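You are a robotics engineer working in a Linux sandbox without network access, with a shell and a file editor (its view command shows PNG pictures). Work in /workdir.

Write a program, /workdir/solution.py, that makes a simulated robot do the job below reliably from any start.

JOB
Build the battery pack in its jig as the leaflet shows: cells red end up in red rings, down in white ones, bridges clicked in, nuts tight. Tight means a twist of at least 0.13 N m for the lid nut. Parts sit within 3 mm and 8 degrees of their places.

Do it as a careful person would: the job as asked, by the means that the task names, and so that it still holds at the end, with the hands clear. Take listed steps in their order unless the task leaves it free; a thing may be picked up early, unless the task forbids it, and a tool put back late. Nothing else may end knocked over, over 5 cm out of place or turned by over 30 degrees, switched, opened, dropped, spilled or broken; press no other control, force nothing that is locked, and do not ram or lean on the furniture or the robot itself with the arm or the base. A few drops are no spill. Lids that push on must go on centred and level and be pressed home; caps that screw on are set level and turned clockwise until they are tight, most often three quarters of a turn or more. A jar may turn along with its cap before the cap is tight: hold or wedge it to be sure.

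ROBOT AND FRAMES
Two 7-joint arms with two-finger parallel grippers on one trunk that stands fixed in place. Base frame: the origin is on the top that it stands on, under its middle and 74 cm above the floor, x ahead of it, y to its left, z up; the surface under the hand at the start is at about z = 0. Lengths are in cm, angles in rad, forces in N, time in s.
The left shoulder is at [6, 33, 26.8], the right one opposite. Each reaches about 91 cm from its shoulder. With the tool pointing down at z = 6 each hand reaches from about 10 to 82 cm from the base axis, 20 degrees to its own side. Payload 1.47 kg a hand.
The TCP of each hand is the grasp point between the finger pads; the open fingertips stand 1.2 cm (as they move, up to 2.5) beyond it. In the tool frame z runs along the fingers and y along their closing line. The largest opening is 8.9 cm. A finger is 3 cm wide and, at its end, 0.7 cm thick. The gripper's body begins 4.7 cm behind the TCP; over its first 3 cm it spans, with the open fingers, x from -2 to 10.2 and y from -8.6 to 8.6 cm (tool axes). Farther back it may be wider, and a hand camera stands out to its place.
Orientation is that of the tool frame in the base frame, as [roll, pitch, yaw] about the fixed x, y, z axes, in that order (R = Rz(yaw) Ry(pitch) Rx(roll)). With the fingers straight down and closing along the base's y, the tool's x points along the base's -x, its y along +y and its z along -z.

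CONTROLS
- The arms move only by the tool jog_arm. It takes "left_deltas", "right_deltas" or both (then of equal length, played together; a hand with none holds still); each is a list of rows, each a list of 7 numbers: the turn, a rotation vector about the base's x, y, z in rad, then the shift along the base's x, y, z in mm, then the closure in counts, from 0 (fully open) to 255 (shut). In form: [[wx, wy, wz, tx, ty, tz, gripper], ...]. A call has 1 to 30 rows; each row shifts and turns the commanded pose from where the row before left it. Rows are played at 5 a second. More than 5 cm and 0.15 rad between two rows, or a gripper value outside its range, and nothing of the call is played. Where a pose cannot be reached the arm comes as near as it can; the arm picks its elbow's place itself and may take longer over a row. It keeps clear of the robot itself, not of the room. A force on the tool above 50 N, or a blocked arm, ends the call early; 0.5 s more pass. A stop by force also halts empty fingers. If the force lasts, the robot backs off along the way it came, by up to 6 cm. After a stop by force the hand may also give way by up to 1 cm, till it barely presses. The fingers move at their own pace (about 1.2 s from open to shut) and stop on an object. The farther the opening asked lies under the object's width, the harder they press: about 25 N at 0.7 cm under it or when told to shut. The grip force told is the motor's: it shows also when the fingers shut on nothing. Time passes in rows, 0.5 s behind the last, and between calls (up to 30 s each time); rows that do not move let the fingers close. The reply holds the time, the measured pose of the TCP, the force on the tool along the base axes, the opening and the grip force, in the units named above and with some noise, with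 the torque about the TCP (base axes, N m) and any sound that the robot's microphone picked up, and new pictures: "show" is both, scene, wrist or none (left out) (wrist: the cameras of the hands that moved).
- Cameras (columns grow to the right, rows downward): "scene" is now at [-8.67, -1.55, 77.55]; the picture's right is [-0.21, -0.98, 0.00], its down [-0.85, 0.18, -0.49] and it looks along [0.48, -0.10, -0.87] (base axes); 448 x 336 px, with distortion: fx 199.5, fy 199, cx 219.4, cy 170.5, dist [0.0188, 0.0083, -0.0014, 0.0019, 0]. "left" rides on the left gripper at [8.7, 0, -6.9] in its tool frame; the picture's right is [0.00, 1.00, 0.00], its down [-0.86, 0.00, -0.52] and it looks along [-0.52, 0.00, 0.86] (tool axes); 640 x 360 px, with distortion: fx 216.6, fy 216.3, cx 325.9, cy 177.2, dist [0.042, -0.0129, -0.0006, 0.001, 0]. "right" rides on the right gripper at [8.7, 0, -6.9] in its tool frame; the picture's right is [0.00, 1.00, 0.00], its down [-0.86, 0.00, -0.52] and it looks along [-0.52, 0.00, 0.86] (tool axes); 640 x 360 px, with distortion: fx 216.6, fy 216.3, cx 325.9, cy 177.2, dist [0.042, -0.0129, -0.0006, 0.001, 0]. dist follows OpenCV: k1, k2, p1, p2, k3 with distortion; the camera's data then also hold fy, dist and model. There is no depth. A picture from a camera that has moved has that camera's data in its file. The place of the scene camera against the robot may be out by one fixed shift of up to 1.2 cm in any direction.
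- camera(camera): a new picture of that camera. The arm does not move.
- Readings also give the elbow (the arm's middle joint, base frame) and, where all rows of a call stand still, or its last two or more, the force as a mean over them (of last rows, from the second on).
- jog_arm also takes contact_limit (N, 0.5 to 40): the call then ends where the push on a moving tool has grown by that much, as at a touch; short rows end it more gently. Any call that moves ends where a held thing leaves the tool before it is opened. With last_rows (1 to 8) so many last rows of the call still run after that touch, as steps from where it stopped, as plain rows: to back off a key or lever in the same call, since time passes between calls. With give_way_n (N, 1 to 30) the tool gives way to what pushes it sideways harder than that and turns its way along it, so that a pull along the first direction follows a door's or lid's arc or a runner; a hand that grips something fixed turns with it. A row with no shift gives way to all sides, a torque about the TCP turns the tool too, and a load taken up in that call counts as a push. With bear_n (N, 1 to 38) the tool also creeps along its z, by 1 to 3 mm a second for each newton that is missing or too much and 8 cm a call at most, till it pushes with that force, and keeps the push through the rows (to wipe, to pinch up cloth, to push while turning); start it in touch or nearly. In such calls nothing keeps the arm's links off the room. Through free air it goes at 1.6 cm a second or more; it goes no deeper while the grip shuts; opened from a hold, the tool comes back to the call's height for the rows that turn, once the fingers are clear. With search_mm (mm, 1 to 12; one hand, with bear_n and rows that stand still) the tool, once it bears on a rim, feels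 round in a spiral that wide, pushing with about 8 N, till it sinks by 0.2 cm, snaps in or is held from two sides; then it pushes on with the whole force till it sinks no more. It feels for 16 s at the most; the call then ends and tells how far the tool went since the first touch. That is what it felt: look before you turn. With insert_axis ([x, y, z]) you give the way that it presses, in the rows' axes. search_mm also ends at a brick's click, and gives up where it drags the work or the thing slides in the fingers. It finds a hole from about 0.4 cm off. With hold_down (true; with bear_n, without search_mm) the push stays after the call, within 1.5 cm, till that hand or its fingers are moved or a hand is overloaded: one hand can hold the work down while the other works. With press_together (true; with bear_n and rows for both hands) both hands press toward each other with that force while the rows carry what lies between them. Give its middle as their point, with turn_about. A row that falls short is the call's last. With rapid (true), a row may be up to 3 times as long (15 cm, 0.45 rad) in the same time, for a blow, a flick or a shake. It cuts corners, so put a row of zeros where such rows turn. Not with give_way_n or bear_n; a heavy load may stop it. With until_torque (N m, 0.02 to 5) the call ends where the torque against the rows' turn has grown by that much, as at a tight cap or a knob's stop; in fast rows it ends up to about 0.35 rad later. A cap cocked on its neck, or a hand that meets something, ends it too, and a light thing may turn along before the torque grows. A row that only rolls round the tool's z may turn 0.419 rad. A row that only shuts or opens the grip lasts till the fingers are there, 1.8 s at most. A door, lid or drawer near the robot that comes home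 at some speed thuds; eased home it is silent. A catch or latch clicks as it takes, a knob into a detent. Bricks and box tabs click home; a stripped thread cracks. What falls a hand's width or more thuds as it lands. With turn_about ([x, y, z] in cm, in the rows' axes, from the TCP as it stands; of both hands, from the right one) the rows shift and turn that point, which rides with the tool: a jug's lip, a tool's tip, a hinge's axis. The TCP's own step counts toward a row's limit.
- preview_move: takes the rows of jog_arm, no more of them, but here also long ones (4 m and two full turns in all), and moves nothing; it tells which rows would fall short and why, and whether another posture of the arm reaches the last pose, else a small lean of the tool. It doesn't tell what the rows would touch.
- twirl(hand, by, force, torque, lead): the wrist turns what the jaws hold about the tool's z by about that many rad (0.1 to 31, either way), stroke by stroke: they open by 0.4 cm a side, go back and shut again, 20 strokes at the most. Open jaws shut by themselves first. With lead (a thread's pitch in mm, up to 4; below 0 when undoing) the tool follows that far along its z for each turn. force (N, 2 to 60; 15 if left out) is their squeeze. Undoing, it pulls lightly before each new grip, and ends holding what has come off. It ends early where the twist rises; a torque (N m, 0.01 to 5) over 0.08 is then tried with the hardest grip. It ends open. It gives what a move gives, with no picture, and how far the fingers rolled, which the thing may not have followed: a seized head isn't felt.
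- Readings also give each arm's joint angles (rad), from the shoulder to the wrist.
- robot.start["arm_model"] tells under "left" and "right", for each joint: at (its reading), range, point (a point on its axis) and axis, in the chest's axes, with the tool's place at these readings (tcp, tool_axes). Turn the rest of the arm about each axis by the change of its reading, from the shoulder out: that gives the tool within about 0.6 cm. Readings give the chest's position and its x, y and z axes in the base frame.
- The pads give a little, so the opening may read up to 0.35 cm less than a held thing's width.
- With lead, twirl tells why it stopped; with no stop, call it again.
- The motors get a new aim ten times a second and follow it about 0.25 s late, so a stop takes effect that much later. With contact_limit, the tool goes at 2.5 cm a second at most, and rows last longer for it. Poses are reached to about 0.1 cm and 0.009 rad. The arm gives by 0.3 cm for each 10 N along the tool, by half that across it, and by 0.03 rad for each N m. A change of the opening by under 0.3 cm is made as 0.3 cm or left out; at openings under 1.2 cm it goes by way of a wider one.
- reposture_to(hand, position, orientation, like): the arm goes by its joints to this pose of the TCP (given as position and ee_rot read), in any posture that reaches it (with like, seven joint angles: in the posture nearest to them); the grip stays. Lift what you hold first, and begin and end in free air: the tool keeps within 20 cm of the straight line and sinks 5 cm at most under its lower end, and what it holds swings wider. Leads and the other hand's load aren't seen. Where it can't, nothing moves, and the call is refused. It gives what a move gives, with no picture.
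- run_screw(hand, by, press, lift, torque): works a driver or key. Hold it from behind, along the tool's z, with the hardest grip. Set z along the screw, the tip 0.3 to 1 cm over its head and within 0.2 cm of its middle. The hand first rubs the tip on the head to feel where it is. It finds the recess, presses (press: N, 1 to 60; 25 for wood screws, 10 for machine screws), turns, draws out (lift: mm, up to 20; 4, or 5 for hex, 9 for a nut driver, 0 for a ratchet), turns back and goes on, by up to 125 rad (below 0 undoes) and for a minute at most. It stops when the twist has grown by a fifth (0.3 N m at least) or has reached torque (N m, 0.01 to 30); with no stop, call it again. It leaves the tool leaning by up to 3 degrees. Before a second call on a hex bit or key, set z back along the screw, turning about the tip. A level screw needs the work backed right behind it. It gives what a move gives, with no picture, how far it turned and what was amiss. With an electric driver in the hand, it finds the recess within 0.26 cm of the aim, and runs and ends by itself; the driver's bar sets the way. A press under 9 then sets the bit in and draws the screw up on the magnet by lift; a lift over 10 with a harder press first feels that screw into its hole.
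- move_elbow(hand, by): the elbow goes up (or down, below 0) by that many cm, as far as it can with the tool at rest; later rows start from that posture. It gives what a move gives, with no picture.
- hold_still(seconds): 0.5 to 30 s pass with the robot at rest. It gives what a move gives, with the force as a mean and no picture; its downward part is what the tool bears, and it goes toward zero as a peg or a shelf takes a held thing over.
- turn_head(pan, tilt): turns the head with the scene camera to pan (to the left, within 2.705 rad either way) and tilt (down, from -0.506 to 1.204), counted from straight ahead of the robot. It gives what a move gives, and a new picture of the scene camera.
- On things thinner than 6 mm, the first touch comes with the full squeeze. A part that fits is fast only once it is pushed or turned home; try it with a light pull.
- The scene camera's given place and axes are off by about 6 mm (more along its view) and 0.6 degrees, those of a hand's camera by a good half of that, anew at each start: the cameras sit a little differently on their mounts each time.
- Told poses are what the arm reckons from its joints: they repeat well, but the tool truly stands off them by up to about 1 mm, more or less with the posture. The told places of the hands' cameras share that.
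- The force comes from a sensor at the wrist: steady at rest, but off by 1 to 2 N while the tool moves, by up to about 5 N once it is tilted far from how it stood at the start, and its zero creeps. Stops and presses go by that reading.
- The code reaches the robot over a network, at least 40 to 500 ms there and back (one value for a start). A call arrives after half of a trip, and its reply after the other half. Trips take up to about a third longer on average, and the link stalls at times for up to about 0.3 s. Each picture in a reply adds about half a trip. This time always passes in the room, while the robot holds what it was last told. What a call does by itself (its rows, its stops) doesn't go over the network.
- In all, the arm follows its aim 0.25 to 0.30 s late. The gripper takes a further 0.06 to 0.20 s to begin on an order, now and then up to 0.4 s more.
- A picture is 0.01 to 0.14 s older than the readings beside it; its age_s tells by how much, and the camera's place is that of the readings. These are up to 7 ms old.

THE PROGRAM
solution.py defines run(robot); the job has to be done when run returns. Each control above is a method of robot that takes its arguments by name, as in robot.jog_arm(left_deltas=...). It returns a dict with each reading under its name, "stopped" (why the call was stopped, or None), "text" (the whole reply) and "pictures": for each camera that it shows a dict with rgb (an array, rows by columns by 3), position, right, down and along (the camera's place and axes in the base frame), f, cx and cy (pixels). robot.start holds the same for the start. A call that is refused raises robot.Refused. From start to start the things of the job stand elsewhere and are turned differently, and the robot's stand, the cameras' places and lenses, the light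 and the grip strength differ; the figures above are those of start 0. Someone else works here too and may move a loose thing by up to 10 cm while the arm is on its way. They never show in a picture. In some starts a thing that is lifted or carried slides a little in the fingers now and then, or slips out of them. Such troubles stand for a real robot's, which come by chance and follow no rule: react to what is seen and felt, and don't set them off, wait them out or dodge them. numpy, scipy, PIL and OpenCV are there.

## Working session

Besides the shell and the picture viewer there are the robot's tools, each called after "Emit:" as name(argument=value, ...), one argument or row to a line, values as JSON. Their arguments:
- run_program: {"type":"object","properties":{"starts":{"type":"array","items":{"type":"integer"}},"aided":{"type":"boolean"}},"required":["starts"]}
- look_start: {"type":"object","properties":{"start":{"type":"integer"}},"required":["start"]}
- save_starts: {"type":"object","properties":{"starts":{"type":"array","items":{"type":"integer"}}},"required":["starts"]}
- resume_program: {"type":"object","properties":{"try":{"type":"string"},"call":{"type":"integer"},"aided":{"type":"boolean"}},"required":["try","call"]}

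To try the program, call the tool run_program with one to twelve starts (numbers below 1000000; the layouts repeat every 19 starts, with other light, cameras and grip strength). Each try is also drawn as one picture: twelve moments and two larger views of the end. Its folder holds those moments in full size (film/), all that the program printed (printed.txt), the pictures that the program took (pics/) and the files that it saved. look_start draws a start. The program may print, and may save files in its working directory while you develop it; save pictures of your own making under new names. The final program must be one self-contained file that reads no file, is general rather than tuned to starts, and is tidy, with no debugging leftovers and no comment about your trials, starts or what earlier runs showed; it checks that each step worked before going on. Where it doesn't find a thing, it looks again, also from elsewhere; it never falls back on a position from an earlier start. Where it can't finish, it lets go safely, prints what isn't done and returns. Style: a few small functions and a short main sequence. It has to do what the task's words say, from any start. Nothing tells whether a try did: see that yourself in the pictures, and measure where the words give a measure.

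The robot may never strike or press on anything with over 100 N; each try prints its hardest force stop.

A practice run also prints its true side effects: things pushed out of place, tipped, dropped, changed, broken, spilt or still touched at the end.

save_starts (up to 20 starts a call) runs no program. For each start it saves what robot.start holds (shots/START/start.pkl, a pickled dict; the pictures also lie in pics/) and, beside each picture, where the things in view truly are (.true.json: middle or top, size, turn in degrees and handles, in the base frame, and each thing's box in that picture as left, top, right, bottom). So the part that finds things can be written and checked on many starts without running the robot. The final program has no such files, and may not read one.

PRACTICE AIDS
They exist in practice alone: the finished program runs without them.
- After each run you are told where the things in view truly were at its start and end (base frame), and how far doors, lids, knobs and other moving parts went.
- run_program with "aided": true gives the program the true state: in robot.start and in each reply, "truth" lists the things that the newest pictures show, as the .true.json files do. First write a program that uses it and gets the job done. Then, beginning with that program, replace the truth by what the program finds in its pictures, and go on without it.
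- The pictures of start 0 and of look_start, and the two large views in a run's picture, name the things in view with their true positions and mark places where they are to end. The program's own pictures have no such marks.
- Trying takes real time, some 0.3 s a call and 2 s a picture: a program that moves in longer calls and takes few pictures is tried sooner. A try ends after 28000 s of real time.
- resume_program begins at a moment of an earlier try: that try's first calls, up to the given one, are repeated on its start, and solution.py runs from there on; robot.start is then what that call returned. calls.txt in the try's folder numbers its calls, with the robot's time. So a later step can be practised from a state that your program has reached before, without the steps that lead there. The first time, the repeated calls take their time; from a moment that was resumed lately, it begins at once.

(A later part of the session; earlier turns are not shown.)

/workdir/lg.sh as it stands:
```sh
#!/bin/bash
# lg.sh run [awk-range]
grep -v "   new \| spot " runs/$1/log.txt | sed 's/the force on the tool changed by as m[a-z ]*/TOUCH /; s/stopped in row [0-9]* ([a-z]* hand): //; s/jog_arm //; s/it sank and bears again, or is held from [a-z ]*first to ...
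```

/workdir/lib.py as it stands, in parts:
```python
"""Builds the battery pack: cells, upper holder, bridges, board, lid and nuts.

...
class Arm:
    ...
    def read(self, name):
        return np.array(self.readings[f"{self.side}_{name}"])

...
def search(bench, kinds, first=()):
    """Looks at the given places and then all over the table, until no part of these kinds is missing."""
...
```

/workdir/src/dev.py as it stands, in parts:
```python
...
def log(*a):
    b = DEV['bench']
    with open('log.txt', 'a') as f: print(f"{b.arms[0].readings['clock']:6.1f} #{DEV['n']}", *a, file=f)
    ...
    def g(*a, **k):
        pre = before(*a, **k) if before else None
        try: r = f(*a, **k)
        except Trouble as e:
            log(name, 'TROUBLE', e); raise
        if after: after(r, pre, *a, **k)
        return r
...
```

Emit:
run_program(
  starts=[57,65,73],
  aided=true,
)

```text
start 57: the program ran to its end; ended at 331 s after 153 calls; force stops 0; side effects: pack nut1 is still touched; picture: runs/017_start57/film.png
truly, at the start (base frame, cm): pack cell middle [25.2, 19.0, 4.1], turned 61.0 degrees; pack cell middle [27.3, 12.5, 4.1], turned -90.0 degrees; pack cell middle [27.3, 8.0, 4.1], turned -90.0 degrees; pack cell middle [32.8, 17.0, 4.1], turned -90.0 degrees; pack cell middle [32.8, 12.5, 4.1], turned -90.0 degrees; pack cell middle [32.8, 8.0, 4.1], turned -90.0 degrees; upper cell holder middle [39.0, 10.4, 2.1], turned 84.0 degrees; protection board middle [32.3, -31.1, 2.3], turned 76.0 degrees; pack lid middle [43.9, -20.8, 1.5], turned -101.0 degrees; contact bridge middle [31.2, -14.6, 1.5], turned -136.0 degrees; contact bridge middle [22.3, -10.8, 1.5], turned -168.0 degrees; contact bridge middle [24.0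, -33.0, 1.5], turned -73.0 degrees; lid nut middle [45.4, -4.5, 1.5], turned -10.0 degrees; lid nut middle [41.7, -7.1, 1.5], turned -90.0 degrees; battery pack leaflet middle [60.8, -7.6, 13.3], turned -86.0 degrees; lower cell holder middle [33.5, -4.5, 6.1], turned -90.0 degrees
truly, at the end (base frame, cm): pack cell middle [25.2, 19.0, 4.1], turned 61.0 degrees; pack cell middle [27.3, 12.5, 4.1], turned -90.0 degrees; pack cell middle [27.3, 8.0, 4.1], turned -90.0 degrees; pack cell middle [32.8, 17.0, 4.1], turned -90.0 degrees; pack cell middle [32.8, 12.5, 4.1], turned -90.0 degrees; pack cell middle [32.8, 8.0, 4.1], turned -90.0 degrees; upper cell holder middle [39.0, 10.4, 2.1], turned 84.0 degrees; protection board middle [32.3, -31.2, 2.3], turned 76.0 degrees; pack lid middle [43.9, -20.8, 1.5], turned -101.0 degrees; contact bridge middle [31.2, -14.6, 1.5], turned -136.0 degrees; contact bridge middle [22.3, -10.8, 1.5], turned -168.0 degrees; contact bridge middle [24.0, -33.0, 1.5], turned -73.0 degrees; lid nut middle [45.4, -4.5, 1.5], turned -10.0 degrees; lid nut middle [33.4, 0.6, 11.8], turned -45.0 degrees; lower cell holder middle [33.5, -4.6, 6.2], turned -90.0 degrees; battery assembly jig middle [33.5, -4.5, 1.1], turned -90.0 degrees

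start 65: the program crashed; ended at 88 s after 17 calls; force stops 0; side effects: none; picture: runs/017_start65/film.png
truly, at the start (base frame, cm): pack cell middle [19.0, 9.5, 4.1], turned -30.0 degrees; pack cell middle [22.3, 2.5, 4.1], turned -90.0 degrees; pack cell middle [22.3, -2.0, 4.1], turned -90.0 degrees; pack cell middle [27.8, 7.0, 4.1], turned -90.0 degrees; pack cell middle [27.8, 2.5, 4.1], turned -90.0 degrees; pack cell middle [27.8, -2.0, 4.1], turned -90.0 degrees; upper cell holder middle [35.0, 13.8, 2.1], turned -165.0 degrees; protection board middle [29.3, -31.5, 2.9], turned -90.0 degrees; pack lid middle [38.7, -38.5, 1.5], turned 75.0 degrees; contact bridge middle [17.1, -18.6, 1.5], turned 14.0 degrees; contact bridge middle [20.1, -42.2, 1.5], turned -14.0 degrees; contact bridge middle [21.0, -29.7, 1.5], turned 83.0 degrees; lid nut middle [34.5, -9.0, 1.5], turned -169.0 degrees; lid nut middle [35.1, -15.3, 1.5], turned 140.0 degrees; battery pack leaflet middle [55.0, -7.0, 13.3], turned -86.0 degrees; lower cell holder middle [28.5, -14.5, 6.1], turned -90.0 degrees
truly, at the end (base frame, cm): pack cell middle [19.0, 9.5, 4.1], turned -30.0 degrees; pack cell middle [22.3, 2.5, 4.1], turned -90.0 degrees; pack cell middle [22.3, -2.0, 4.1], turned -90.0 degrees; pack cell middle [27.8, 7.0, 4.1], turned -90.0 degrees; pack cell middle [27.8, 2.5, 4.1], turned -90.0 degrees; pack cell middle [27.8, -2.0, 4.1], turned -90.0 degrees; upper cell holder middle [35.0, 13.8, 2.1], turned -165.0 degrees; protection board middle [29.3, -31.5, 2.9], turned -90.0 degrees; pack lid middle [38.7, -38.5, 1.5], turned 75.0 degrees; contact bridge middle [17.1, -18.6, 1.5], turned 14.0 degrees; contact bridge middle [20.1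, -42.2, 1.5], turned -14.0 degrees; contact bridge middle [21.0, -29.7, 1.5], turned 83.0 degrees; lid nut middle [34.5, -9.0, 1.5], turned -169.0 degrees; lid nut middle [37.3, -18.9, 1.5], turned 138.0 degrees; lower cell holder middle [28.5, -14.5, 6.1], turned -90.0 degrees; battery assembly jig middle [28.5, -14.5, 1.1], turned -90.0 degrees
Traceback (most recent call last):
  File "solution.py", line 1611, in run
    if take(bench, move): break
       ~~~~^^^^^^^^^^^^^
  File "solution.py", line 1245, in take
    grip(arm, part.kind, part.frame @ move.turn, grasp.width)
    ~~~~^^^^^^^^^^^^^^^^^^^^^^^^^^^^^^^^^^^^^^^^^^^^^^^^^^^^^
  File "solution.py", line 1548, in g
    try: r = f(*a, **k)
             ~^^^^^^^^^
  File "solution.py", line 1226, in grip
    raise Trouble(f"the fingers missed a {kind.name}")
<run_path>.Trouble: the fingers missed a nut

start 73: the program ran to its end; ended at 349 s after 166 calls; force stops 0; side effects: pack nut0 is still touched; picture: runs/017_start73/film.png
truly, at the start (base frame, cm): pack cell middle [20.0, 26.6, 4.1], turned -64.0 degrees; pack cell middle [22.3, 22.5, 4.1], turned -90.0 degrees; pack cell middle [22.3, 18.0, 4.1], turned -90.0 degrees; pack cell middle [27.8, 27.0, 4.1], turned -90.0 degrees; pack cell middle [27.8, 22.5, 4.1], turned -90.0 degrees; pack cell middle [27.8, 18.0, 4.1], turned -90.0 degrees; upper cell holder middle [15.8, 11.2, 2.0], turned -171.0 degrees; protection board middle [29.3, -16.6, 2.8], turned -91.0 degrees; pack lid middle [36.5, -11.5, 1.5], turned -90.0 degrees; contact bridge middle [14.7, -13.9, 0.7], turned 19.0 degrees; contact bridge middle [25.9, -6.6, 1.5], turned -60.0 degrees; contact bridge middle [18.7, -20.3, 1.5], turned -41.0 degrees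; lid nut middle [40.3, 8.1, 1.5], turned -93.0 degrees; lid nut middle [36.7, 2.9, 1.5], turned -90.0 degrees; battery pack leaflet middle [57.2, 4.4, 13.3], turned -93.0 degrees; lower cell holder middle [28.5, 5.5, 6.1], turned -90.0 degrees
truly, at the end (base frame, cm): pack cell middle [20.0, 26.6, 4.1], turned -64.0 degrees; pack cell middle [22.3, 22.5, 4.1], turned -90.0 degrees; pack cell middle [22.3, 18.0, 4.1], turned -90.0 degrees; pack cell middle [27.8, 27.0, 4.1], turned -90.0 degrees; pack cell middle [27.8, 22.5, 4.1], turned -90.0 degrees; pack cell middle [27.8, 18.0, 4.1], turned -90.0 degrees; upper cell holder middle [15.8, 11.2, 2.0], turned -172.0 degrees; protection board middle [29.3, -16.8, 2.8], turned -90.0 degrees; pack lid middle [36.5, -11.5, 1.5], turned -90.0 degrees; contact bridge middle [14.7, -13.9, 0.7], turned 19.0 degrees; contact bridge middle [25.9, -6.6, 1.5], turned -60.0 degrees; contact bridge middle [18.7, -20.3, 1.5], turned -41.0 degrees; lid nut middle [27.6, 9.8, 12.8], turned -15.0 degrees; lid nut middle [36.7, 2.9, 1.5], turned -90.0 degrees; lower cell holder middle [28.1, 5.1, 6.6], turned -89.0 degrees; battery assembly jig middle [28.5, 5.5, 1.1], turned -90.0 degrees
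```

```bash
cd /workdir; for s in 57 65 73; do echo == $s; grep "TRIAL\|  bear \|  roll \|  pull \|Error\|Trouble" runs/017_start$s/log.txt | sed 's/^ *[0-9.]* #[0-9]* //; s/ p\[[^]]*\]//; s/ M\[[^]]*\]//; s/ j7 [-0-9.]*//; s/  */ /g; s/ w2\.[0-9]*//; s/None//' | awk '/TRIAL/{printf "\n%s %s %s %s h%s",$2,$3,$4,$5,$7; next} /bear/{printf " b%s",$2; next} {printf " |%s",$0}' | cut -c1-230; echo; done
```

```text
== 57

0 0 1 1 h0.52 b0.30 | roll 0.27 lean0.6 F[-0.2 0.3 2.6]  | pull HELD [33.5, -4.5, 6.5] 0 nut [33.5, 0.7, 12.2] 0 [ 0.02 -0.06 -0.89] | pull FREE [33.5, -4.5, 6.2] 0 nut [33.3, 0.6, 12.2] 0 [-0.15 0.01 0.16]
0 0 2 1 h0.34 b0.33 | roll 0.28 lean0.8 F[-1. 1.3 2.7]  | pull HELD [33.6, -4.5, 6.5] 0 nut [33.6, 0.7, 12.2] 0 [-0.08 0.06 -0.74] | pull FREE [33.5, -4.5, 6.2] 0 nut [33.3, 0.6, 12.3] 0 [ 0. 0.03 -0.17]
0 0 3.5 1 h0.41 b0.30 | roll 0.31 lean0.6 F[-0.8 4.6 4.2]  | pull HELD [33.5, -4.6, 6.5] 1 nut [33.6, 0.5, 12.2] 1 [-0.07 0.08 -0.88] | pull FREE [33.5, -4.5, 6.2] 0 nut [33.3, 0.7, 12.2] 1 [-0.19 -0.1 -0.06]
0.12 0 3.5 1 h0.57 b0.56 | roll 0.32 lean1.1 F[-0.3 4.4 4.6]  | pull HELD [33.5, -4.6, 6.4] 1 nut [33.5, 0.4, 12.2] 1 [-0.07 0.32 -1.3 ] | pull FREE [33.5, -4.5, 6.2] 0 nut [33.2, 0.7, 12.2] 1 [-0.21 -0.05 -0.13]
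0.12 0 3.5 0 h0.29 b0.28 | roll 0.32 lean1.0 F[-1.2 2.9 3.6]  | pull HELD [33.6, -4.6, 6.5] 1 nut [33.7, 0.4, 12.2] 1 [-0.43 0.32 -1.49] | pull FREE [33.5, -4.6, 6.2] 0 nut [33.4, 0.7, 12.3] 1 [ 0.02 -0.1 0.06]
0 3 3.5 1 h0.37 b0.33 | roll 0.24 lean1.6 F[-0.2 3.1 3.1]  | pull HELD [33.6, -4.6, 6.5] 0 nut [33.6, 0.6, 12.1] 0 [-0.03 0.24 -1.06] | pull FREE [33.5, -4.5, 6.2] 0 nut [33.3, 0.7, 12.3] 0 [-0.02 0.03 0.01]
0 3 3.5 0 h0.44 b0.32 | roll 0.29 lean1.9 F[-0.3 4.1 3.4]  | pull HELD [33.5, -4.6, 6.5] 1 nut [33.5, 0.5, 12.2] 1 [-1.49 0.52 -2.21] | pull FREE [33.5, -4.6, 6.2] 0 nut [33.4, 0.6, 12.2] 1 [ 0.11 -0.17 0.13]
0.2 0 3.5 1 h0.37 b0.34 | roll 0.31 lean0.4 F[-1.3 1.7 2.6]  | pull HELD [33.6, -4.6, 6.6] 1 nut [33.8, 0.5, 12.2] 1 [-0.02 -0.03 -0.79] | pull FREE [33.5, -4.5, 6.2] 0 nut [33.5, 0.7, 12.3] 1 [ 0.16 0.02 -0.19]
0 6 3.5 1 h0.47 b0.38 | roll 0.57 lean5.3 F[-0.1 2. 4.2]  | pull HELD [33.6, -4.6, 6.5] 3 nut [33.8, 0.4, 12.3] 3 [ 0.5 -1.14 -2.1 ] | pull FREE [33.5, -4.5, 6.2] 0 nut [33.4, 0.6, 12.2] 2 [0.14 0.11 0.02]
0.3 0 3.5 1 h0.62 b0.59 | roll 0.27 lean0.8 F[1.5 2.9 3.9]  | pull HELD [33.5, -4.6, 6.4] 1 nut [33.4, 0.5, 12.1] 1 [ 0.01 0. -0.96] | pull FREE [33.5, -4.5, 6.2] 0 nut [33.0, 0.8, 12.3] 1 [-0.05 0.05 0.15]
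0 10 3.5 1 h0.41 b0.33 b= | raise Trouble(f"{control} was refused: {refusal}") from refusal |<run_path>.Trouble: jog_arm was refused: row 1 steps farther than a row can; nothing moved

== 65

== 73

0 0 1 1 h0.38 b0.37 | roll 0.34 lean0.6 F[-1.4 1. 4.8]  | pull HELD [28.5, 5.5, 6.4] 0 nut [28.6, 10.7, 12.1] 0 [ 0.07 -0.5 -1.04] | pull FREE [28.5, 5.5, 6.2] 0 nut [28.5, 10.6, 12.3] 0 [ 0. 0.16 -0.46]
0 0 2 1 h0.34 b0.33 | roll 0.37 lean0.7 F[-2.6 1.1 5.5]  | pull HELD [28.6, 5.5, 6.5] 1 nut [28.7, 10.7, 12.1] 1 [-0.47 -0.78 -1.99] | pull FREE [28.5, 5.5, 6.2] 0 nut [28.4, 10.7, 12.3] 0 [-0.2 -0.08 -0.36]
0 0 3.5 1 h0.33 b0.33 | roll 0.32 lean0.7 F[-1.3 3.3 4.4]  | pull HELD [28.5, 5.4, 6.6] 0 nut [28.6, 10.6, 12.2] 0 [-0.22 0.01 -1.01] | pull FREE [28.5, 5.5, 6.2] 0 nut [28.3, 10.8, 12.2] 1 [-0.22 -0.09 -0.37]
0.12 0 3.5 1 h0.36 b0.31 | roll 0.31 lean0.9 F[-1.7 2.1 4.8]  | pull HELD [28.5, 5.5, 6.5] 0 nut [28.6, 10.7, 12.1] 0 [-0.07 -0.48 -1.13] | pull FREE [28.5, 5.5, 6.2] 0 nut [28.3, 10.8, 12.3] 1 [-0.18 -0.02 -0.43]
0.12 0 3.5 0 h0.35 b0.34 | roll 0.34 lean0.6 F[-2.3 4.4 4.9]  | pull HELD [28.6, 5.4, 6.6] 1 nut [28.7, 10.5, 12.2] 1 [-0.54 -0.04 -1.55] | pull FREE [28.5, 5.4, 6.2] 0 nut [28.4, 10.6, 12.2] 0 [-0.12 0.11 -0.43]
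0 3 3.5 1 h0.31 b0.30 | roll 0.31 lean4.1 F[-1.1 3.3 3.7]  | pull HELD [28.6, 5.4, 6.6] 1 nut [28.7, 10.6, 12.2] 1 [-0.62 0.04 -1.55] | pull FREE [28.5, 5.4, 6.2] 0 nut [28.3, 10.6, 12.3] 1 [-0.22 0.13 -0.38]
0 3 3.5 0 h0.38 b0.35 | roll 0.37 lean1.8 F[-2.4 5.9 4.8]  | pull HELD [28.6, 5.3, 6.5] 2 nut [28.7, 10.4, 12.3] 2 [-1.08 0.73 -2.22] | pull FREE [28.5, 5.4, 6.2] 0 nut [28.4, 10.6, 12.3] 1 [-0.07 0.06 -0.62]
0.2 0 3.5 1 h0.48 b0.38 | roll 0.23 lean0.7 F[0.1 2. 2.3]  | pull HELD [28.5, 5.4, 6.6] 0 nut [28.5, 10.6, 12.2] 0 [ 0.03 0.18 -1.34] | pull FREE [28.5, 5.5, 6.2] 0 nut [28.3, 10.7, 12.2] 1 [-0.16 0.15 -0.64]
0 6 3.5 1 h0.30 b0.26 | roll 0.22 lean4.0 F[-0.6 3.1 3.4]  | pull HELD [28.5, 5.4, 6.5] 0 nut [28.5, 10.6, 12.1] 0 [ 0.19 0.13 -1.48] | pull FREE [28.5, 5.5, 6.2] 0 nut [28.3, 10.8, 12.3] 0 [ 0.27 0.18 -0.67]
0.3 0 3.5 1 h0.63 b0.61 | roll 0.59 lean0.9 F[-0.5 -0.6 3.9]  | pull FREE [28.5, 5.5, 6.2] 0 nut [29.0, 10.6, 12.4] 3 [ 0.11 0.17 -0.75]
0 10 3.5 1 h0.36 b0.34 | roll 0.30 lean10.2 F[-1.2 3.3 3.5]  | pull HELD [28.5, 5.4, 6.4] 1 nut [28.5, 10.5, 12.3] 8 [-0.98 0.3 -2.19] | pull HELD [28.6, 5.5, 6.4] 1 nut [28.6, 10.7, 12.1] 8 [ 0.77 -0.4 -2.2 ] | pull HELD [28.3, 5
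```

```bash
cd /workdir
cat > st.py <<'E'
import re,glob,sys,collections,numpy as np
D=collections.defaultdict(list)
for f in sorted(glob.glob(f'runs/{sys.argv[1]}/log.txt')):
    for l in open(f):
        m=re.search(r'#(\d+) inspect .*\[([\d., ]+)\] (\w+)',l)
        if m: D['inspect '+m[3]].append((max(eval(m[2])),f[5:-8].split('start')[1]+'#'+m[1]))
        m=re.search(r'#(\d+) SEATED (\w+) ([\d.]+) ([\d.]+) (\w+)',l)
        if m: D['seated '+m[2]+' '+m[5]].append((float(m[3])*float(m[4])*(1 if m[2]=='True' else -1),f[5:-8].split('start')[1]+'#'+m[1]))
        m=re.search(r'#(\d+) refresh \w+ \[.*?\] \[([\d., ]+)\] (\w+)',l)
        if m: D['refresh '+m[3]].append((eval(m[2])[-1],f[5:-8].split('start')[1]+'#'+m[1]))
for k in sorted(D):
    v=sorted(D[k]); print(k.ljust(20),len(v),'med %.2f'%np.median([a for a,_ in v]),' '.join(f'{a:.2f}({b})' for a,b in v[:5]))
E
python3 st.py '015*'; grep -h "grip 1.48\|grip 1.57" -B2 -A2 runs/015*/log.txt | cut -c1-160; for l in 9 15; do grep -A18 "== start $l " truth_all.txt | grep "lid nut"; done
```

```text
 437.6 #141 hand_over
 442.1 #142 inspect [ 0.03  0.1  -0.03] [ 0.06  0.41 -0.16] [0.47, 0.12, 0.14, 0.07] bridge [44.29 -0.43 27.47] t46 y-157.3 err [ 0.09  0.17 -0.13] t60 y111.0
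 459.6 #150 grip 1.57
 472.9 #155     left reposture_to {} None [26.36 64.81 40.1 ] F [ 0.   0.  -0.4] w 5.49
 472.9 #155 set_down
--
 337.4 #109 plan left cost 4.3 g2.3 w1.4 lean 9,15 yaw 25,60 from [ 21.78 -23.63   1.17]
 340.0 #110 refresh True [0.01 0.01] [0.9, 0.82, 0.86, 0.84] bridge [ 21.77 -23.62   1.17] t16 y22.4 err [-0.03  0.28 -0.03] t14 y-68.0
 346.6 #113 grip 1.48
 348.1 #114 set_down
 356.1 #116     left jog_arm {'contact_limit': 4} stopped in row 17 (left hand): the force on the tool changed by as muc [ 26.28 -19.79   4.21] F [0.4 0.  1.1] 
   lid nut        [34.9, -5.5, 1.5] [2.2, 2.2, 1.3] -101.0 0 [0.8, 2.1]
   lid nut        [41.2, -7.1, 1.0] [2.2, 2.2, 1.3] 5.0 45 [-0.3, 2.3]
   lid nut        [39.3, -13.3, 1.5] [2.2, 2.2, 1.3] 9.0 0 [0.8, 2.1]
   lid nut        [46.4, -9.6, 1.0] [2.2, 2.2, 1.3] 65.0 38 [-0.5, 2.4]Traceback (most recent call last):
  File "/workdir/st.py", line 6, in <module>
    if m: D['inspect '+m[3]].append((max(eval(m[2])),f[5:-8].split('start')[1]+'#'+m[1]))
                                         ~~~~^^^^^^
  File "<string>", line 1
    33.78  0.67 14.11
           ^^^^
SyntaxError: invalid syntax
```

```bash
cd /workdir; sed -i 's/inspect \.\*\\\[(\[\\d\., \]+)\\\] (\\w+)/inspect .*?\\[([\\d.]+,[\\d., ]+)\\] (\\w+)/' st.py; python3 st.py '015*'
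```

```text
inspect board        12 med 0.82 0.78(57#148) 0.78(67#195) 0.78(74#163) 0.80(72#144) 0.81(60#171)
inspect bridge       38 med 0.72 0.42(61#154) 0.47(73#142) 0.48(75#125) 0.49(75#97) 0.56(60#116)
inspect cell         73 med 0.69 0.57(75#23) 0.58(59#68) 0.60(66#20) 0.62(60#82) 0.62(73#21)
inspect lid          11 med 0.68 0.64(59#211) 0.64(65#173) 0.65(69#192) 0.65(74#174) 0.68(72#156)
inspect nut          85 med 0.72 0.55(61#238) 0.56(61#401) 0.57(61#247) 0.57(61#263) 0.57(61#289)
inspect upper        12 med 0.80 0.70(67#116) 0.72(61#93) 0.72(73#102) 0.74(66#90) 0.78(65#92)
refresh board        11 med 0.88 0.38(65#155) 0.75(73#173) 0.86(67#188) 0.87(69#172) 0.88(60#166)
refresh bridge       54 med 0.84 0.49(59#160) 0.53(61#141) 0.53(74#120) 0.55(69#159) 0.59(59#117)
refresh cell         76 med 0.82 0.09(66#64) 0.16(72#71) 0.18(57#68) 0.18(65#74) 0.19(60#87)
refresh lid          13 med 0.85 0.82(67#203) 0.83(69#187) 0.83(75#184) 0.84(59#204) 0.84(61#200)
refresh nut          49 med 0.92 0.28(67#288) 0.46(72#188) 0.85(74#196) 0.87(67#227) 0.88(69#229)
refresh upper        12 med 0.89 0.84(66#85) 0.86(59#107) 0.86(67#109) 0.87(61#88) 0.87(73#98)
seated False bridge  15 med -0.00 -0.00(66#109) -0.00(66#115) -0.00(66#121) -0.00(66#127) -0.00(66#139)
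seated False cell    1 med -0.01 -0.01(67#74)
seated False lid     2 med -0.01 -0.01(61#199) -0.01(59#203)
seated False nut     36 med -0.04 -0.08(73#240) -0.08(73#283) -0.07(73#260) -0.07(57#307) -0.07(57#212)
seated True board    11 med 0.66 0.48(72#150) 0.50(59#189) 0.52(65#166) 0.54(73#182) 0.55(60#177)
seated True bridge   33 med 0.91 0.43(61#164) 0.51(74#118) 0.72(61#140) 0.73(69#113) 0.80(73#119)
seated True cell     72 med 0.64 0.46(66#46) 0.46(61#50) 0.48(75#37) 0.49(61#87) 0.52(73#55)
seated True lid      11 med 0.84 0.80(65#180) 0.80(74#179) 0.81(69#196) 0.82(75#193) 0.84(59#216)
seated True nut      26 med 0.82 0.76(72#186) 0.76(69#241) 0.77(67#226) 0.77(75#206) 0.78(67#275)
seated True upper    12 med 0.83 0.78(66#97) 0.78(61#97) 0.79(59#116) 0.81(73#106) 0.82(75#90)
```

```bash
cd /workdir; cat > st2.py <<'E'
import re,glob,sys,collections,numpy as np
D=collections.defaultdict(list)
for f in sorted(glob.glob(f'runs/{sys.argv[1]}/log.txt')):
    L=open(f).read().splitlines(); kind=None
    for i,l in enumerate(L):
        m=re.search(r' inspect .*?\[([\d.]+,[\d., ]+)\] (\w+)',l)
        if m: kind=m[2]
        m=re.search(r'#(\d+) lower ([-\d.]+)',l)
        if m:
            nx=' '.join(L[i+1:i+2]); tag='S' if 'search_mm' in nx else ''
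            if tag: tag+=('+' if 'it sank' in nx or 'snap' in nx else '-')+f[5:-8].split('start')[1]+'#'+m[1]
            D[kind].append((float(m[2]),tag))
for k in sorted(D):
    v=sorted(D[k]); plain=[a for a,t in v if not t]; print(k.ljust(7),len(v),'plain',np.percentile(plain,[0,10,50,90,100]).round(2),' '.join(f'{a:.2f}{t}' for a,t in v if t)[:500])
E
python3 st2.py '015*'; grep -h "bear_n': 20" runs/015*/log.txt | sed 's/.*F //' | tr -d '[]' | awk '{printf "%.0f ", sqrt($1*$1+$2*$2)}'; echo;  grep -h "SEATED True" runs/015*/log.txt | grep -o "\(cell\|upper holder\|bridge\|board\|lid\|nut\) \[.*" | sed 's/\[[^]]*\] t[0-9]* y[-0-9.]* err//' | tr -d '[]' | sed 's/upper holder/upper/' | awk '{d=sqrt($2*$2+$3*$3); n[$1]++; if(d>m[$1])m[$1]=d; s[$1]+=d} END{for(k in n) print k,n[k],s[k]/n[k],m[k]}'
```

```text
board   14 plain [-0.07 -0.04  0.    0.04  0.47] 0.60S-61#183 0.73S-61#179 0.75S-61#177
bridge  35 plain [0.1  0.11 0.13 0.26 0.28] 0.32S-59#126 0.34S+65#142 0.35S-61#106 0.35S-74#101 0.37S+75#127 0.37S-59#155 0.38S-65#116 0.39S+59#171 0.39S-60#118 0.40S+57#97 0.40S-67#132 0.41S-74#114 0.41S-75#99 0.42S-72#131 0.42S-73#129 0.45S-61#156 1.11S-74#150
cell    80 plain [-0.15 -0.03 -0.    0.02  0.45] 1.04S-73#92 1.05S-72#66 1.07S-73#24 1.10S-67#59 1.10S-74#77 1.12S-57#53 1.16S+59#102 1.21S+73#51
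lid     12 plain [0.   0.01 0.04 0.35 0.55] 2.28S-67#210
nut     85 plain [0.29 0.31 0.35 0.53 0.55] 0.57S-75#217 0.59S-65#213 0.59S-72#240 0.59S-72#265 0.59S-72#287 0.60S-72#271 0.61S-72#211 0.61S-72#236 0.62S-72#216 0.62S-72#232 0.62S-72#258 0.63S-72#207 0.64S-74#307 0.65S-74#303 0.66S-73#212 0.67S-74#425 0.68S-74#434 0.69S-74#275 0.69S-74#279 0.69S-74#406 0.69S-74#410 0.69S-74#430 0.70S-74#333 0.71S-74#271 0.71S-74#387 0.72S-74#355 0.73S-74#229 0.73S-74#256 0.73S-74#329 0.73S-74#378 0.73S-74#383 0.74S-74#222 0.74S-74#247 0.74S-74#251 0.74S-74#298 0.74S-74#361 0.74S-74#402 0.75S-61#245 0.75S-
upper   12 plain [-0.03 -0.02  0.    0.02  0.03] 
9 9 7 5 6 8 11 8 10 3 10 5 6 9 10 8 10 10 10 6 9 7 7 5 7 7 12 7 
nut 26 0.136518 0.349285
board 11 0.128346 0.224722
cell 72 0.139727 0.269258
lid 11 0.102851 0.248395
upper 12 0.13664 0.304631
bridge 33 0.148705 0.364005
```

```bash
cd /workdir; for x in 61:106 74:101 59:155 65:116 60:118 67:132 74:114 75:99 72:131 73:129 74:150; do s=${x%:*}; n=${x#*:}; grep -B4 -A3 "#$n lower" runs/015_start$s/log.txt | grep "inspect\|search_mm\|bear_n\|SEATED" | sed 's/.*inspect \(\[[^]]*\]\).* err/IN \1 err/; s/.*search_mm.: 5} \(.\{4\}\).*touch:/S \1/; s/.*bear_n.: 20} None/B/; s/.*SEATED \([A-Za-z]*\).* err/\1/; s/  */ /g; s/ w [0-9.]*$//' | tr '\n' '|' | cut -c1-260; echo; done
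```

```text
IN [-0.01 -0.03 -0. ] err [-0.04 -0.01 0.06] t0 y89.0|S None [0.34, 0.38, 0.15] [28.92 8.55 10.97] F [-3.2 -4.4 7.4]|B heard: snap [28.95 8.6 10.73] F [-6.8 -9. 18.7]|True [ 0.02 -0.17 0. ] t0 y90.0|

IN [-0.01 -0.04 -0. ] err [-0.13 -0.02 0.01] t0 y-90.0|S None [-0.31, 0.47, -0.13] [33.23 -6.53 11.18] F [ 0.5 -5.7 7.2]|B heard: snap [33.36 -6.7 10.96] F [-0.5 -4.5 19.3]|True [ 0.05 -0.05 0. ] t0 y-90.0|

IN [-0. 0.01 0. ] err [-0.09 0.19 -0.04] t3 y-90.0|S None [-0.05, 0.49, -0.26] [28.6 -9.14 10.79] F [-1.7 -2.8 6.5]|B heard: snap [28.58 -9.27 10.6 ] F [-4.8 1.5 20.9]|True [ 0.02 -0.1 0. ] t0 y-89.0|

IN [-0. -0.07 -0. ] err [ 0.17 0.07 -0.02] t0 y90.0|S None [0.0, 0.27, -0.25] [ 29.58 -14.32 11.05] F [ 0.8 -1.8 8.8]|B heard: snap [ 29.65 -14.4 10.98] F [-1.3 2.2 19.5]|True [0.08 0.07 0. ] t0 y91.0|

IN [-0.01 0.21 -0. ] err [ 0.22 -0.14 -0.03] t0 y90.0|S None [-0.26, 0.46, -0.15] [28.22 -1.49 11.12] F [ 2.2 -6.9 8.3]|B heard: snap [28.47 -1.68 10.95] F [ 3.1 -5.3 18.8]|True [ 0.04 -0.16 0. ] t0 y89.0|

IN [-0.01 0.05 0. ] err [ 0.08 0.07 -0. ] t0 y-90.0|S None [-0.48, 0.49, -0.17] [28.25 -1.51 11.12] F [ 1.7 -5.9 5.9]|B heard: snap [28.49 -1.7 10.91] F [ 1.8 -4.6 19.4]|True [0.19 0.09 0. ] t0 y-90.0|

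IN [-0.02 -0.04 0. ] err [-0.04 -0.05 -0. ] t0 y-90.0|S None [-0.38, 0.49, -0.15] [33.17 -9.08 11.18] F [ 0.2 -8.8 7.3]|B heard: snap [33.34 -9.28 10.9 ] F [-0.7 -6.6 20.6]|True [ 0.03 -0.13 -1. ] t2 y-90.0|

IN [-0.01 -0.08 -0. ] err [0.18 0.16 0.02] t1 y-90.0|S None [0.37, -0.06, -0.25] [34.05 3.04 11.06] F [-6. 3.7 11.3]|B heard: snap [34.04 2.98 10.93] F [-10.2 6.2 20.3]|True [-0.12 0.22 0. ] t0 y-90.0|

IN [-0.03 0.06 0.01] err [ 0. 0.06 -0.01] t1 y90.0|S None [-0.1, -0.13, -0.25] [ 33.9 -12.11 11.24] F [-1.7 -1.2 10.5]|B heard: snap [ 33.92 -12.03 11.13] F [-4.6 -3.5 19.3]|True [0. 0.08 0. ] t0 y90.0|

IN [-0.01 0.07 -0. ] err [-0.09 -0.07 0.02] t0 y-90.0|S None [-0.54, 0.37, -0.14] [28.15 5.91 11.26] F [ 2.3 -6.6 6.6]|B heard: snap [28.37 5.71 10.97] F [ 0.3 -6.5 21. ]|True [ 0.13 -0.07 0. ] t0 y-90.0|

IN [-0.01 0.01 0. ] err [ 0.03 -0.05 -0.05] t1 y-90.0|S None [0.52, -0.69, 0.23] [ 34.17 -12.73 12.24] F [-2.9 5.8 6.7]|IN [-0.01 -0.04 -0. ] err [ 0.08 -0.04 0. ] t1 y-90.0|
```

```bash
cd /workdir; ./lg.sh 015_start74 | awk '$1>395 && $1<470' | grep -v "regain\|recover" | cut -c1-150 | tail -22; ./lg.sh 015_start67 | grep -B3 -A4 "#210 lower" | cut -c1-150
```

```text
 401.6 #136 left reposture_to {} None [26.5 64.76 40.18] F [-0.5 0.6 1.1] w 5.52
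 401.6 #136 set_down
 411.3 #138 right {'cl': 4} TOUCH [40.86 5.52 4.09] F [-0.2 -0.2 0.1] w 1.4
 416.4 #141 plan right cost 1.6 g0.0 w1.4 lean 0,0 yaw 30,-0 from [40.99 5.42 1.5 ]
 419.1 #142 refresh True [0.24 0.01] [0.16, 0.12, 0.89, 0.87] bridge [40.91 5.65 1.5 ] t0 y30.3 err [0.01 0.05 0. ] t0 y-60.0
 425.7 #145 grip 1.4
 430.4 #147 inspect [-0.01 0.01 0. ] [-0. 0.34 0.02] [0.77, 0.76, 0.23, 0.16] bridge [ 33.53 -12.05 14.15] t0 y180.0 err [ 0.03 -0.05 -0.05] t1 y-90.0
 433.4 #149 line_up pack [33.53 -9.53] -90.06 0.31 resid [-0. -0.01]
 434.8 #150 right {'cl': 5} TOUCH [ 33.57 -12.07 12.05] F [-0.4 0. 0.5] w 1.4
 434.8 #150 lower 1.11
 452.1 #151 right {'bear_n': 9, 'search_mm': 5} None the right tool went since the first touch: [0.52, -0.69, 0.23] [ 34.17 -12.73 12.24] F [-2.9 5.8 
 454.1 #152 inspect [-0.01 -0.04 -0. ] [-0.01 0.65 -0.04] [0.72, 0.69, 0.2, 0.17] bridge [ 33.38 -12.44 13.8 ] t1 y179.9 err [ 0.08 -0.04 0. ] t1 y-90
 456.3 #153 line_up pack [33.48 -9.48] -89.89 0.59 resid [ 0. -0.04]
 458.6 #154 right {'cl': 5} TOUCH [ 33.58 -12.05 11.06] F [-0.3 -0.4 0.7] w 1.4
 458.6 #154 lower 0.12
 460.4 #155 right {'bear_n': 20} None heard: snap [ 33.65 -12.02 10.91] F [-5.8 -4.4 17.9] w 1.4
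 464.3 #157 SEATED True 0.96 0.95 bridge [ 33.49 -12.08 8.4 ] t0 y0.1 err [-0.01 0.02 0. ] t0 y-90.0
 464.3 #157 plan right cost 0.9 g0.0 w1.4 lean 0,0 yaw 90,90 from [ 34.28 -26.47 2.9 ]
 469.9 #158 refresh True [0.06 0. ] [0.59, 0.96, 0.89, 0.89] board [ 34.3 -26.52 2.9 ] t0 y-90.1 err [ 0. -0.02 -0. ] t0 y-90.0
 564.4 #208 inspect [0.08 0.21 0. ] [ 0.02 -0.44 -0.11] [0.7, 0.7, 0.38, 0.32] lid [21.88 -4.38 14.27] t1 y-89.5 err [0.18 0.12 0.47] t1 y-90.0
 566.6 #209 line_up pack [28.76 -4.41] -89.67 0.56 resid [ 0.06 -0.02]
 568.5 #210 left {'cl': 7} TOUCH [28.57 -4.59 14.19] F [-0.8 0.6 0.6] w 5.61
 568.5 #210 lower 2.28
 586.9 #211 left {'bear_n': 9, 'search_mm': 5} None the left tool went since the first touch: [0.33, -0.12, 0.15] [28.89 -4.72 12.52] F [-5. 6. 7.6] w
 588.2 #212 left {'cl': 7} TOUCH [28.81 -4.71 12.46] F [-3.2 2.4 2.5] w 5.61
 588.2 #212 lower 0.55
 592.0 #214 SEATED True 0.87 0.98 lid [28.76 -4.41 10.1 ] t0 y-89.7 err [0.16 0.19 0. ] t0 y-90.0
```

```bash
cd /workdir; python3 - <<'E'
import re,glob
for d in sorted(glob.glob('runs/015*'))[6:]:
    B=re.split(r'^(?=#\d+ )',open(d+'/replies.txt').read(),flags=re.M)
    for i,b in enumerate(B):
        if "'bear_n': 20" in b[:200]:
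            s=b.split()[1]; g=lambda b,k: re.search(s+'_'+k+r': (.*)',b)[1]
            print(d[-2:],b.split()[0],'S' if 'search_mm' in B[i-1][:200] else ' ',g(b,'position'),g(b,'ft_force'),'->',g(B[i+1],'position'),g(B[i+1],'ft_force'),g(B[i+1],'gripper_width'))
E
```

```text
67 #134 S [28.49, -1.7, 10.91] [1.8, -4.6, 19.4] -> [28.51, -1.79, 10.97] [-0.6, -2.2, 0.9] 1.85
67 #161   [28.66, -4.39, 10.89] [-3.5, -4.3, 19.4] -> [28.65, -4.4, 10.88] [0.1, 0.4, 0.2] 1.91
67 #185   [28.86, -7.2, 10.88] [-4.1, 7.6, 20.4] -> [28.85, -7.14, 10.95] [-0.8, 2.7, 1.5] 1.85
69 #111   [28.5, -6.89, 10.66] [-7.2, 7.3, 19.9] -> [28.49, -6.87, 10.67] [0.2, -0.4, -0.4] 5.52
69 #132   [28.65, -9.6, 10.94] [-4.3, 7.2, 20.1] -> [28.64, -9.59, 10.95] [0.0, -0.5, -0.2] 1.92
69 #169   [28.27, -12.21, 10.89] [-5.6, 7.7, 20.1] -> [28.27, -12.18, 10.92] [0.1, 0.6, -0.2] 1.88
72 #102   [33.7, -6.87, 10.96] [-7.0, 7.5, 20.0] -> [33.7, -6.85, 10.97] [-0.2, -0.4, -0.4] 2.0
72 #115   [33.73, -9.5, 10.91] [-5.1, 8.8, 19.5] -> [33.73, -9.49, 10.91] [-0.5, -0.4, -0.3] 2.0
72 #133 S [33.92, -12.03, 11.13] [-4.6, -3.5, 19.3] -> [33.88, -12.03, 11.16] [0.1, 0.8, 0.1] 1.96
73 #117   [28.57, 8.21, 10.6] [-5.1, -7.1, 18.7] -> [28.55, 8.19, 10.62] [-0.4, -0.3, 0.2] 5.6
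73 #131 S [28.37, 5.71, 10.97] [0.3, -6.5, 21.0] -> [28.37, 5.69, 11.0] [-0.1, 0.4, -0.2] 1.99
73 #170   [28.61, 3.05, 10.91] [-4.0, -6.2, 18.6] -> [28.61, 3.04, 10.94] [-0.3, 0.0, 0.9] 1.99
74 #103 S [33.36, -6.7, 10.96] [-0.5, -4.5, 19.3] -> [33.36, -6.77, 10.98] [-0.7, -1.9, 0.8] 1.84
74 #116 S [33.34, -9.28, 10.9] [-0.7, -6.6, 20.6] -> [33.34, -9.3, 10.93] [-0.4, 0.6, 0.6] 1.91
74 #155   [33.65, -12.02, 10.91] [-5.8, -4.4, 17.9] -> [33.64, -12.04, 10.93] [0.3, -0.1, -0.4] 1.89
75 #101 S [34.04, 2.98, 10.93] [-10.2, 6.2, 20.3] -> [33.99, 3.01, 10.94] [0.5, -0.3, 0.4] 2.0
75 #172   [33.7, -2.12, 10.9] [-4.9, -5.1, 20.1] -> [33.68, -2.13, 10.95] [0.3, 1.2, 0.6] 2.0
```

```bash
cd /workdir; ./lg.sh 015_start57 | grep -B4 -A5 "#137 travel" | cut -c1-150; ./lg.sh 015_start60 | grep -B3 -A12 "#177 travel" | grep -v "regain\|recover" | cut -c1-150;  grep -h reposture_to runs/015*/log.txt | grep -v TROUBLE | awk '{print $3, ($0~/42\.[0-9]* -42|26\.[0-9]* 6[45]/)?"park":"other"}' | sort | uniq -c
```

```text
 368.0 #132 lower 0.13
 369.9 #133 left {'bear_n': 20} None heard: snap [33.85 -7.07 10.97] F [-4.2 7.7 19.4] w 1.4
 373.7 #135 SEATED True 0.97 0.98 bridge [33.7 -7.25 8.4 ] t0 y0.8 err [ 0.2 -0.05 0. ] t0 y-90.0
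 373.7 #135 plan left cost 1.6 g0.0 w1.4 lean 6,0 yaw 76,-89 from [ 32.26 -30.95 2.32]
 375.6 #137 travel TROUBLE reposture_to was refused: it found no way there; nothing moved
 375.6 #137 attempt TROUBLE reposture_to was refused: it found no way there; nothing moved
 375.6 #137 regain
 375.6 #137 recover
 377.0 #138 plan left cost 1.7 g0.0 w1.4 lean 6,0 yaw -104,91 from [ 32.26 -30.95 2.32]
 382.1 #139 refresh True [0.32 0.01] [0.56, 0.97, 0.9, 0.89] board [ 32.4 -31.24 2.29] t7 y76.6 err [ 0.1 -0.14 -0.01] t6 y76.0
 482.6 #175 lower 0.02
 485.8 #177 SEATED True 0.8 0.69 board [28.48 -4.79 10.3 ] t0 y-90.0 err [-0.12 -0.19 -0. ] t0 y-90.0
 485.8 #177 plan left cost 2.6 g0.0 w5.6 lean 1,0 yaw -91,-90 from [ 36.41 -30.97 1.43]
 485.8 #177 travel TROUBLE a pose is out of reach
 485.8 #177 attempt TROUBLE a pose is out of reach
 487.7 #178 plan left cost 2.8 g0.0 w5.6 lean 1,0 yaw 89,90 from [ 36.41 -30.97 1.43]
 489.2 #180 travel TROUBLE reposture_to was refused: it found no way there; nothing moved
 489.2 #180 attempt TROUBLE reposture_to was refused: it found no way there; nothing moved
 490.7 #181 plan right cost 3.2 g0.0 w5.6 lean 1,0 yaw -91,-90 from [ 36.41 -30.97 1.43]
 499.7 #183 left reposture_to {} None [26.41 64.91 40.17] F [ 0.2 -0.3 -0.2] w 6.68
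 503.6 #184 refresh True [0.09 0. ] [0.62, 0.8, 0.89, 0.88] lid [ 36.47 -30.91 1.43] t1 y-90.7 err [-0.03 -0.01 0.03] t1 y-91.0
 512.1 #189 grip 5.6
     49 left other
     20 left park
     54 right other
     20 right park
```

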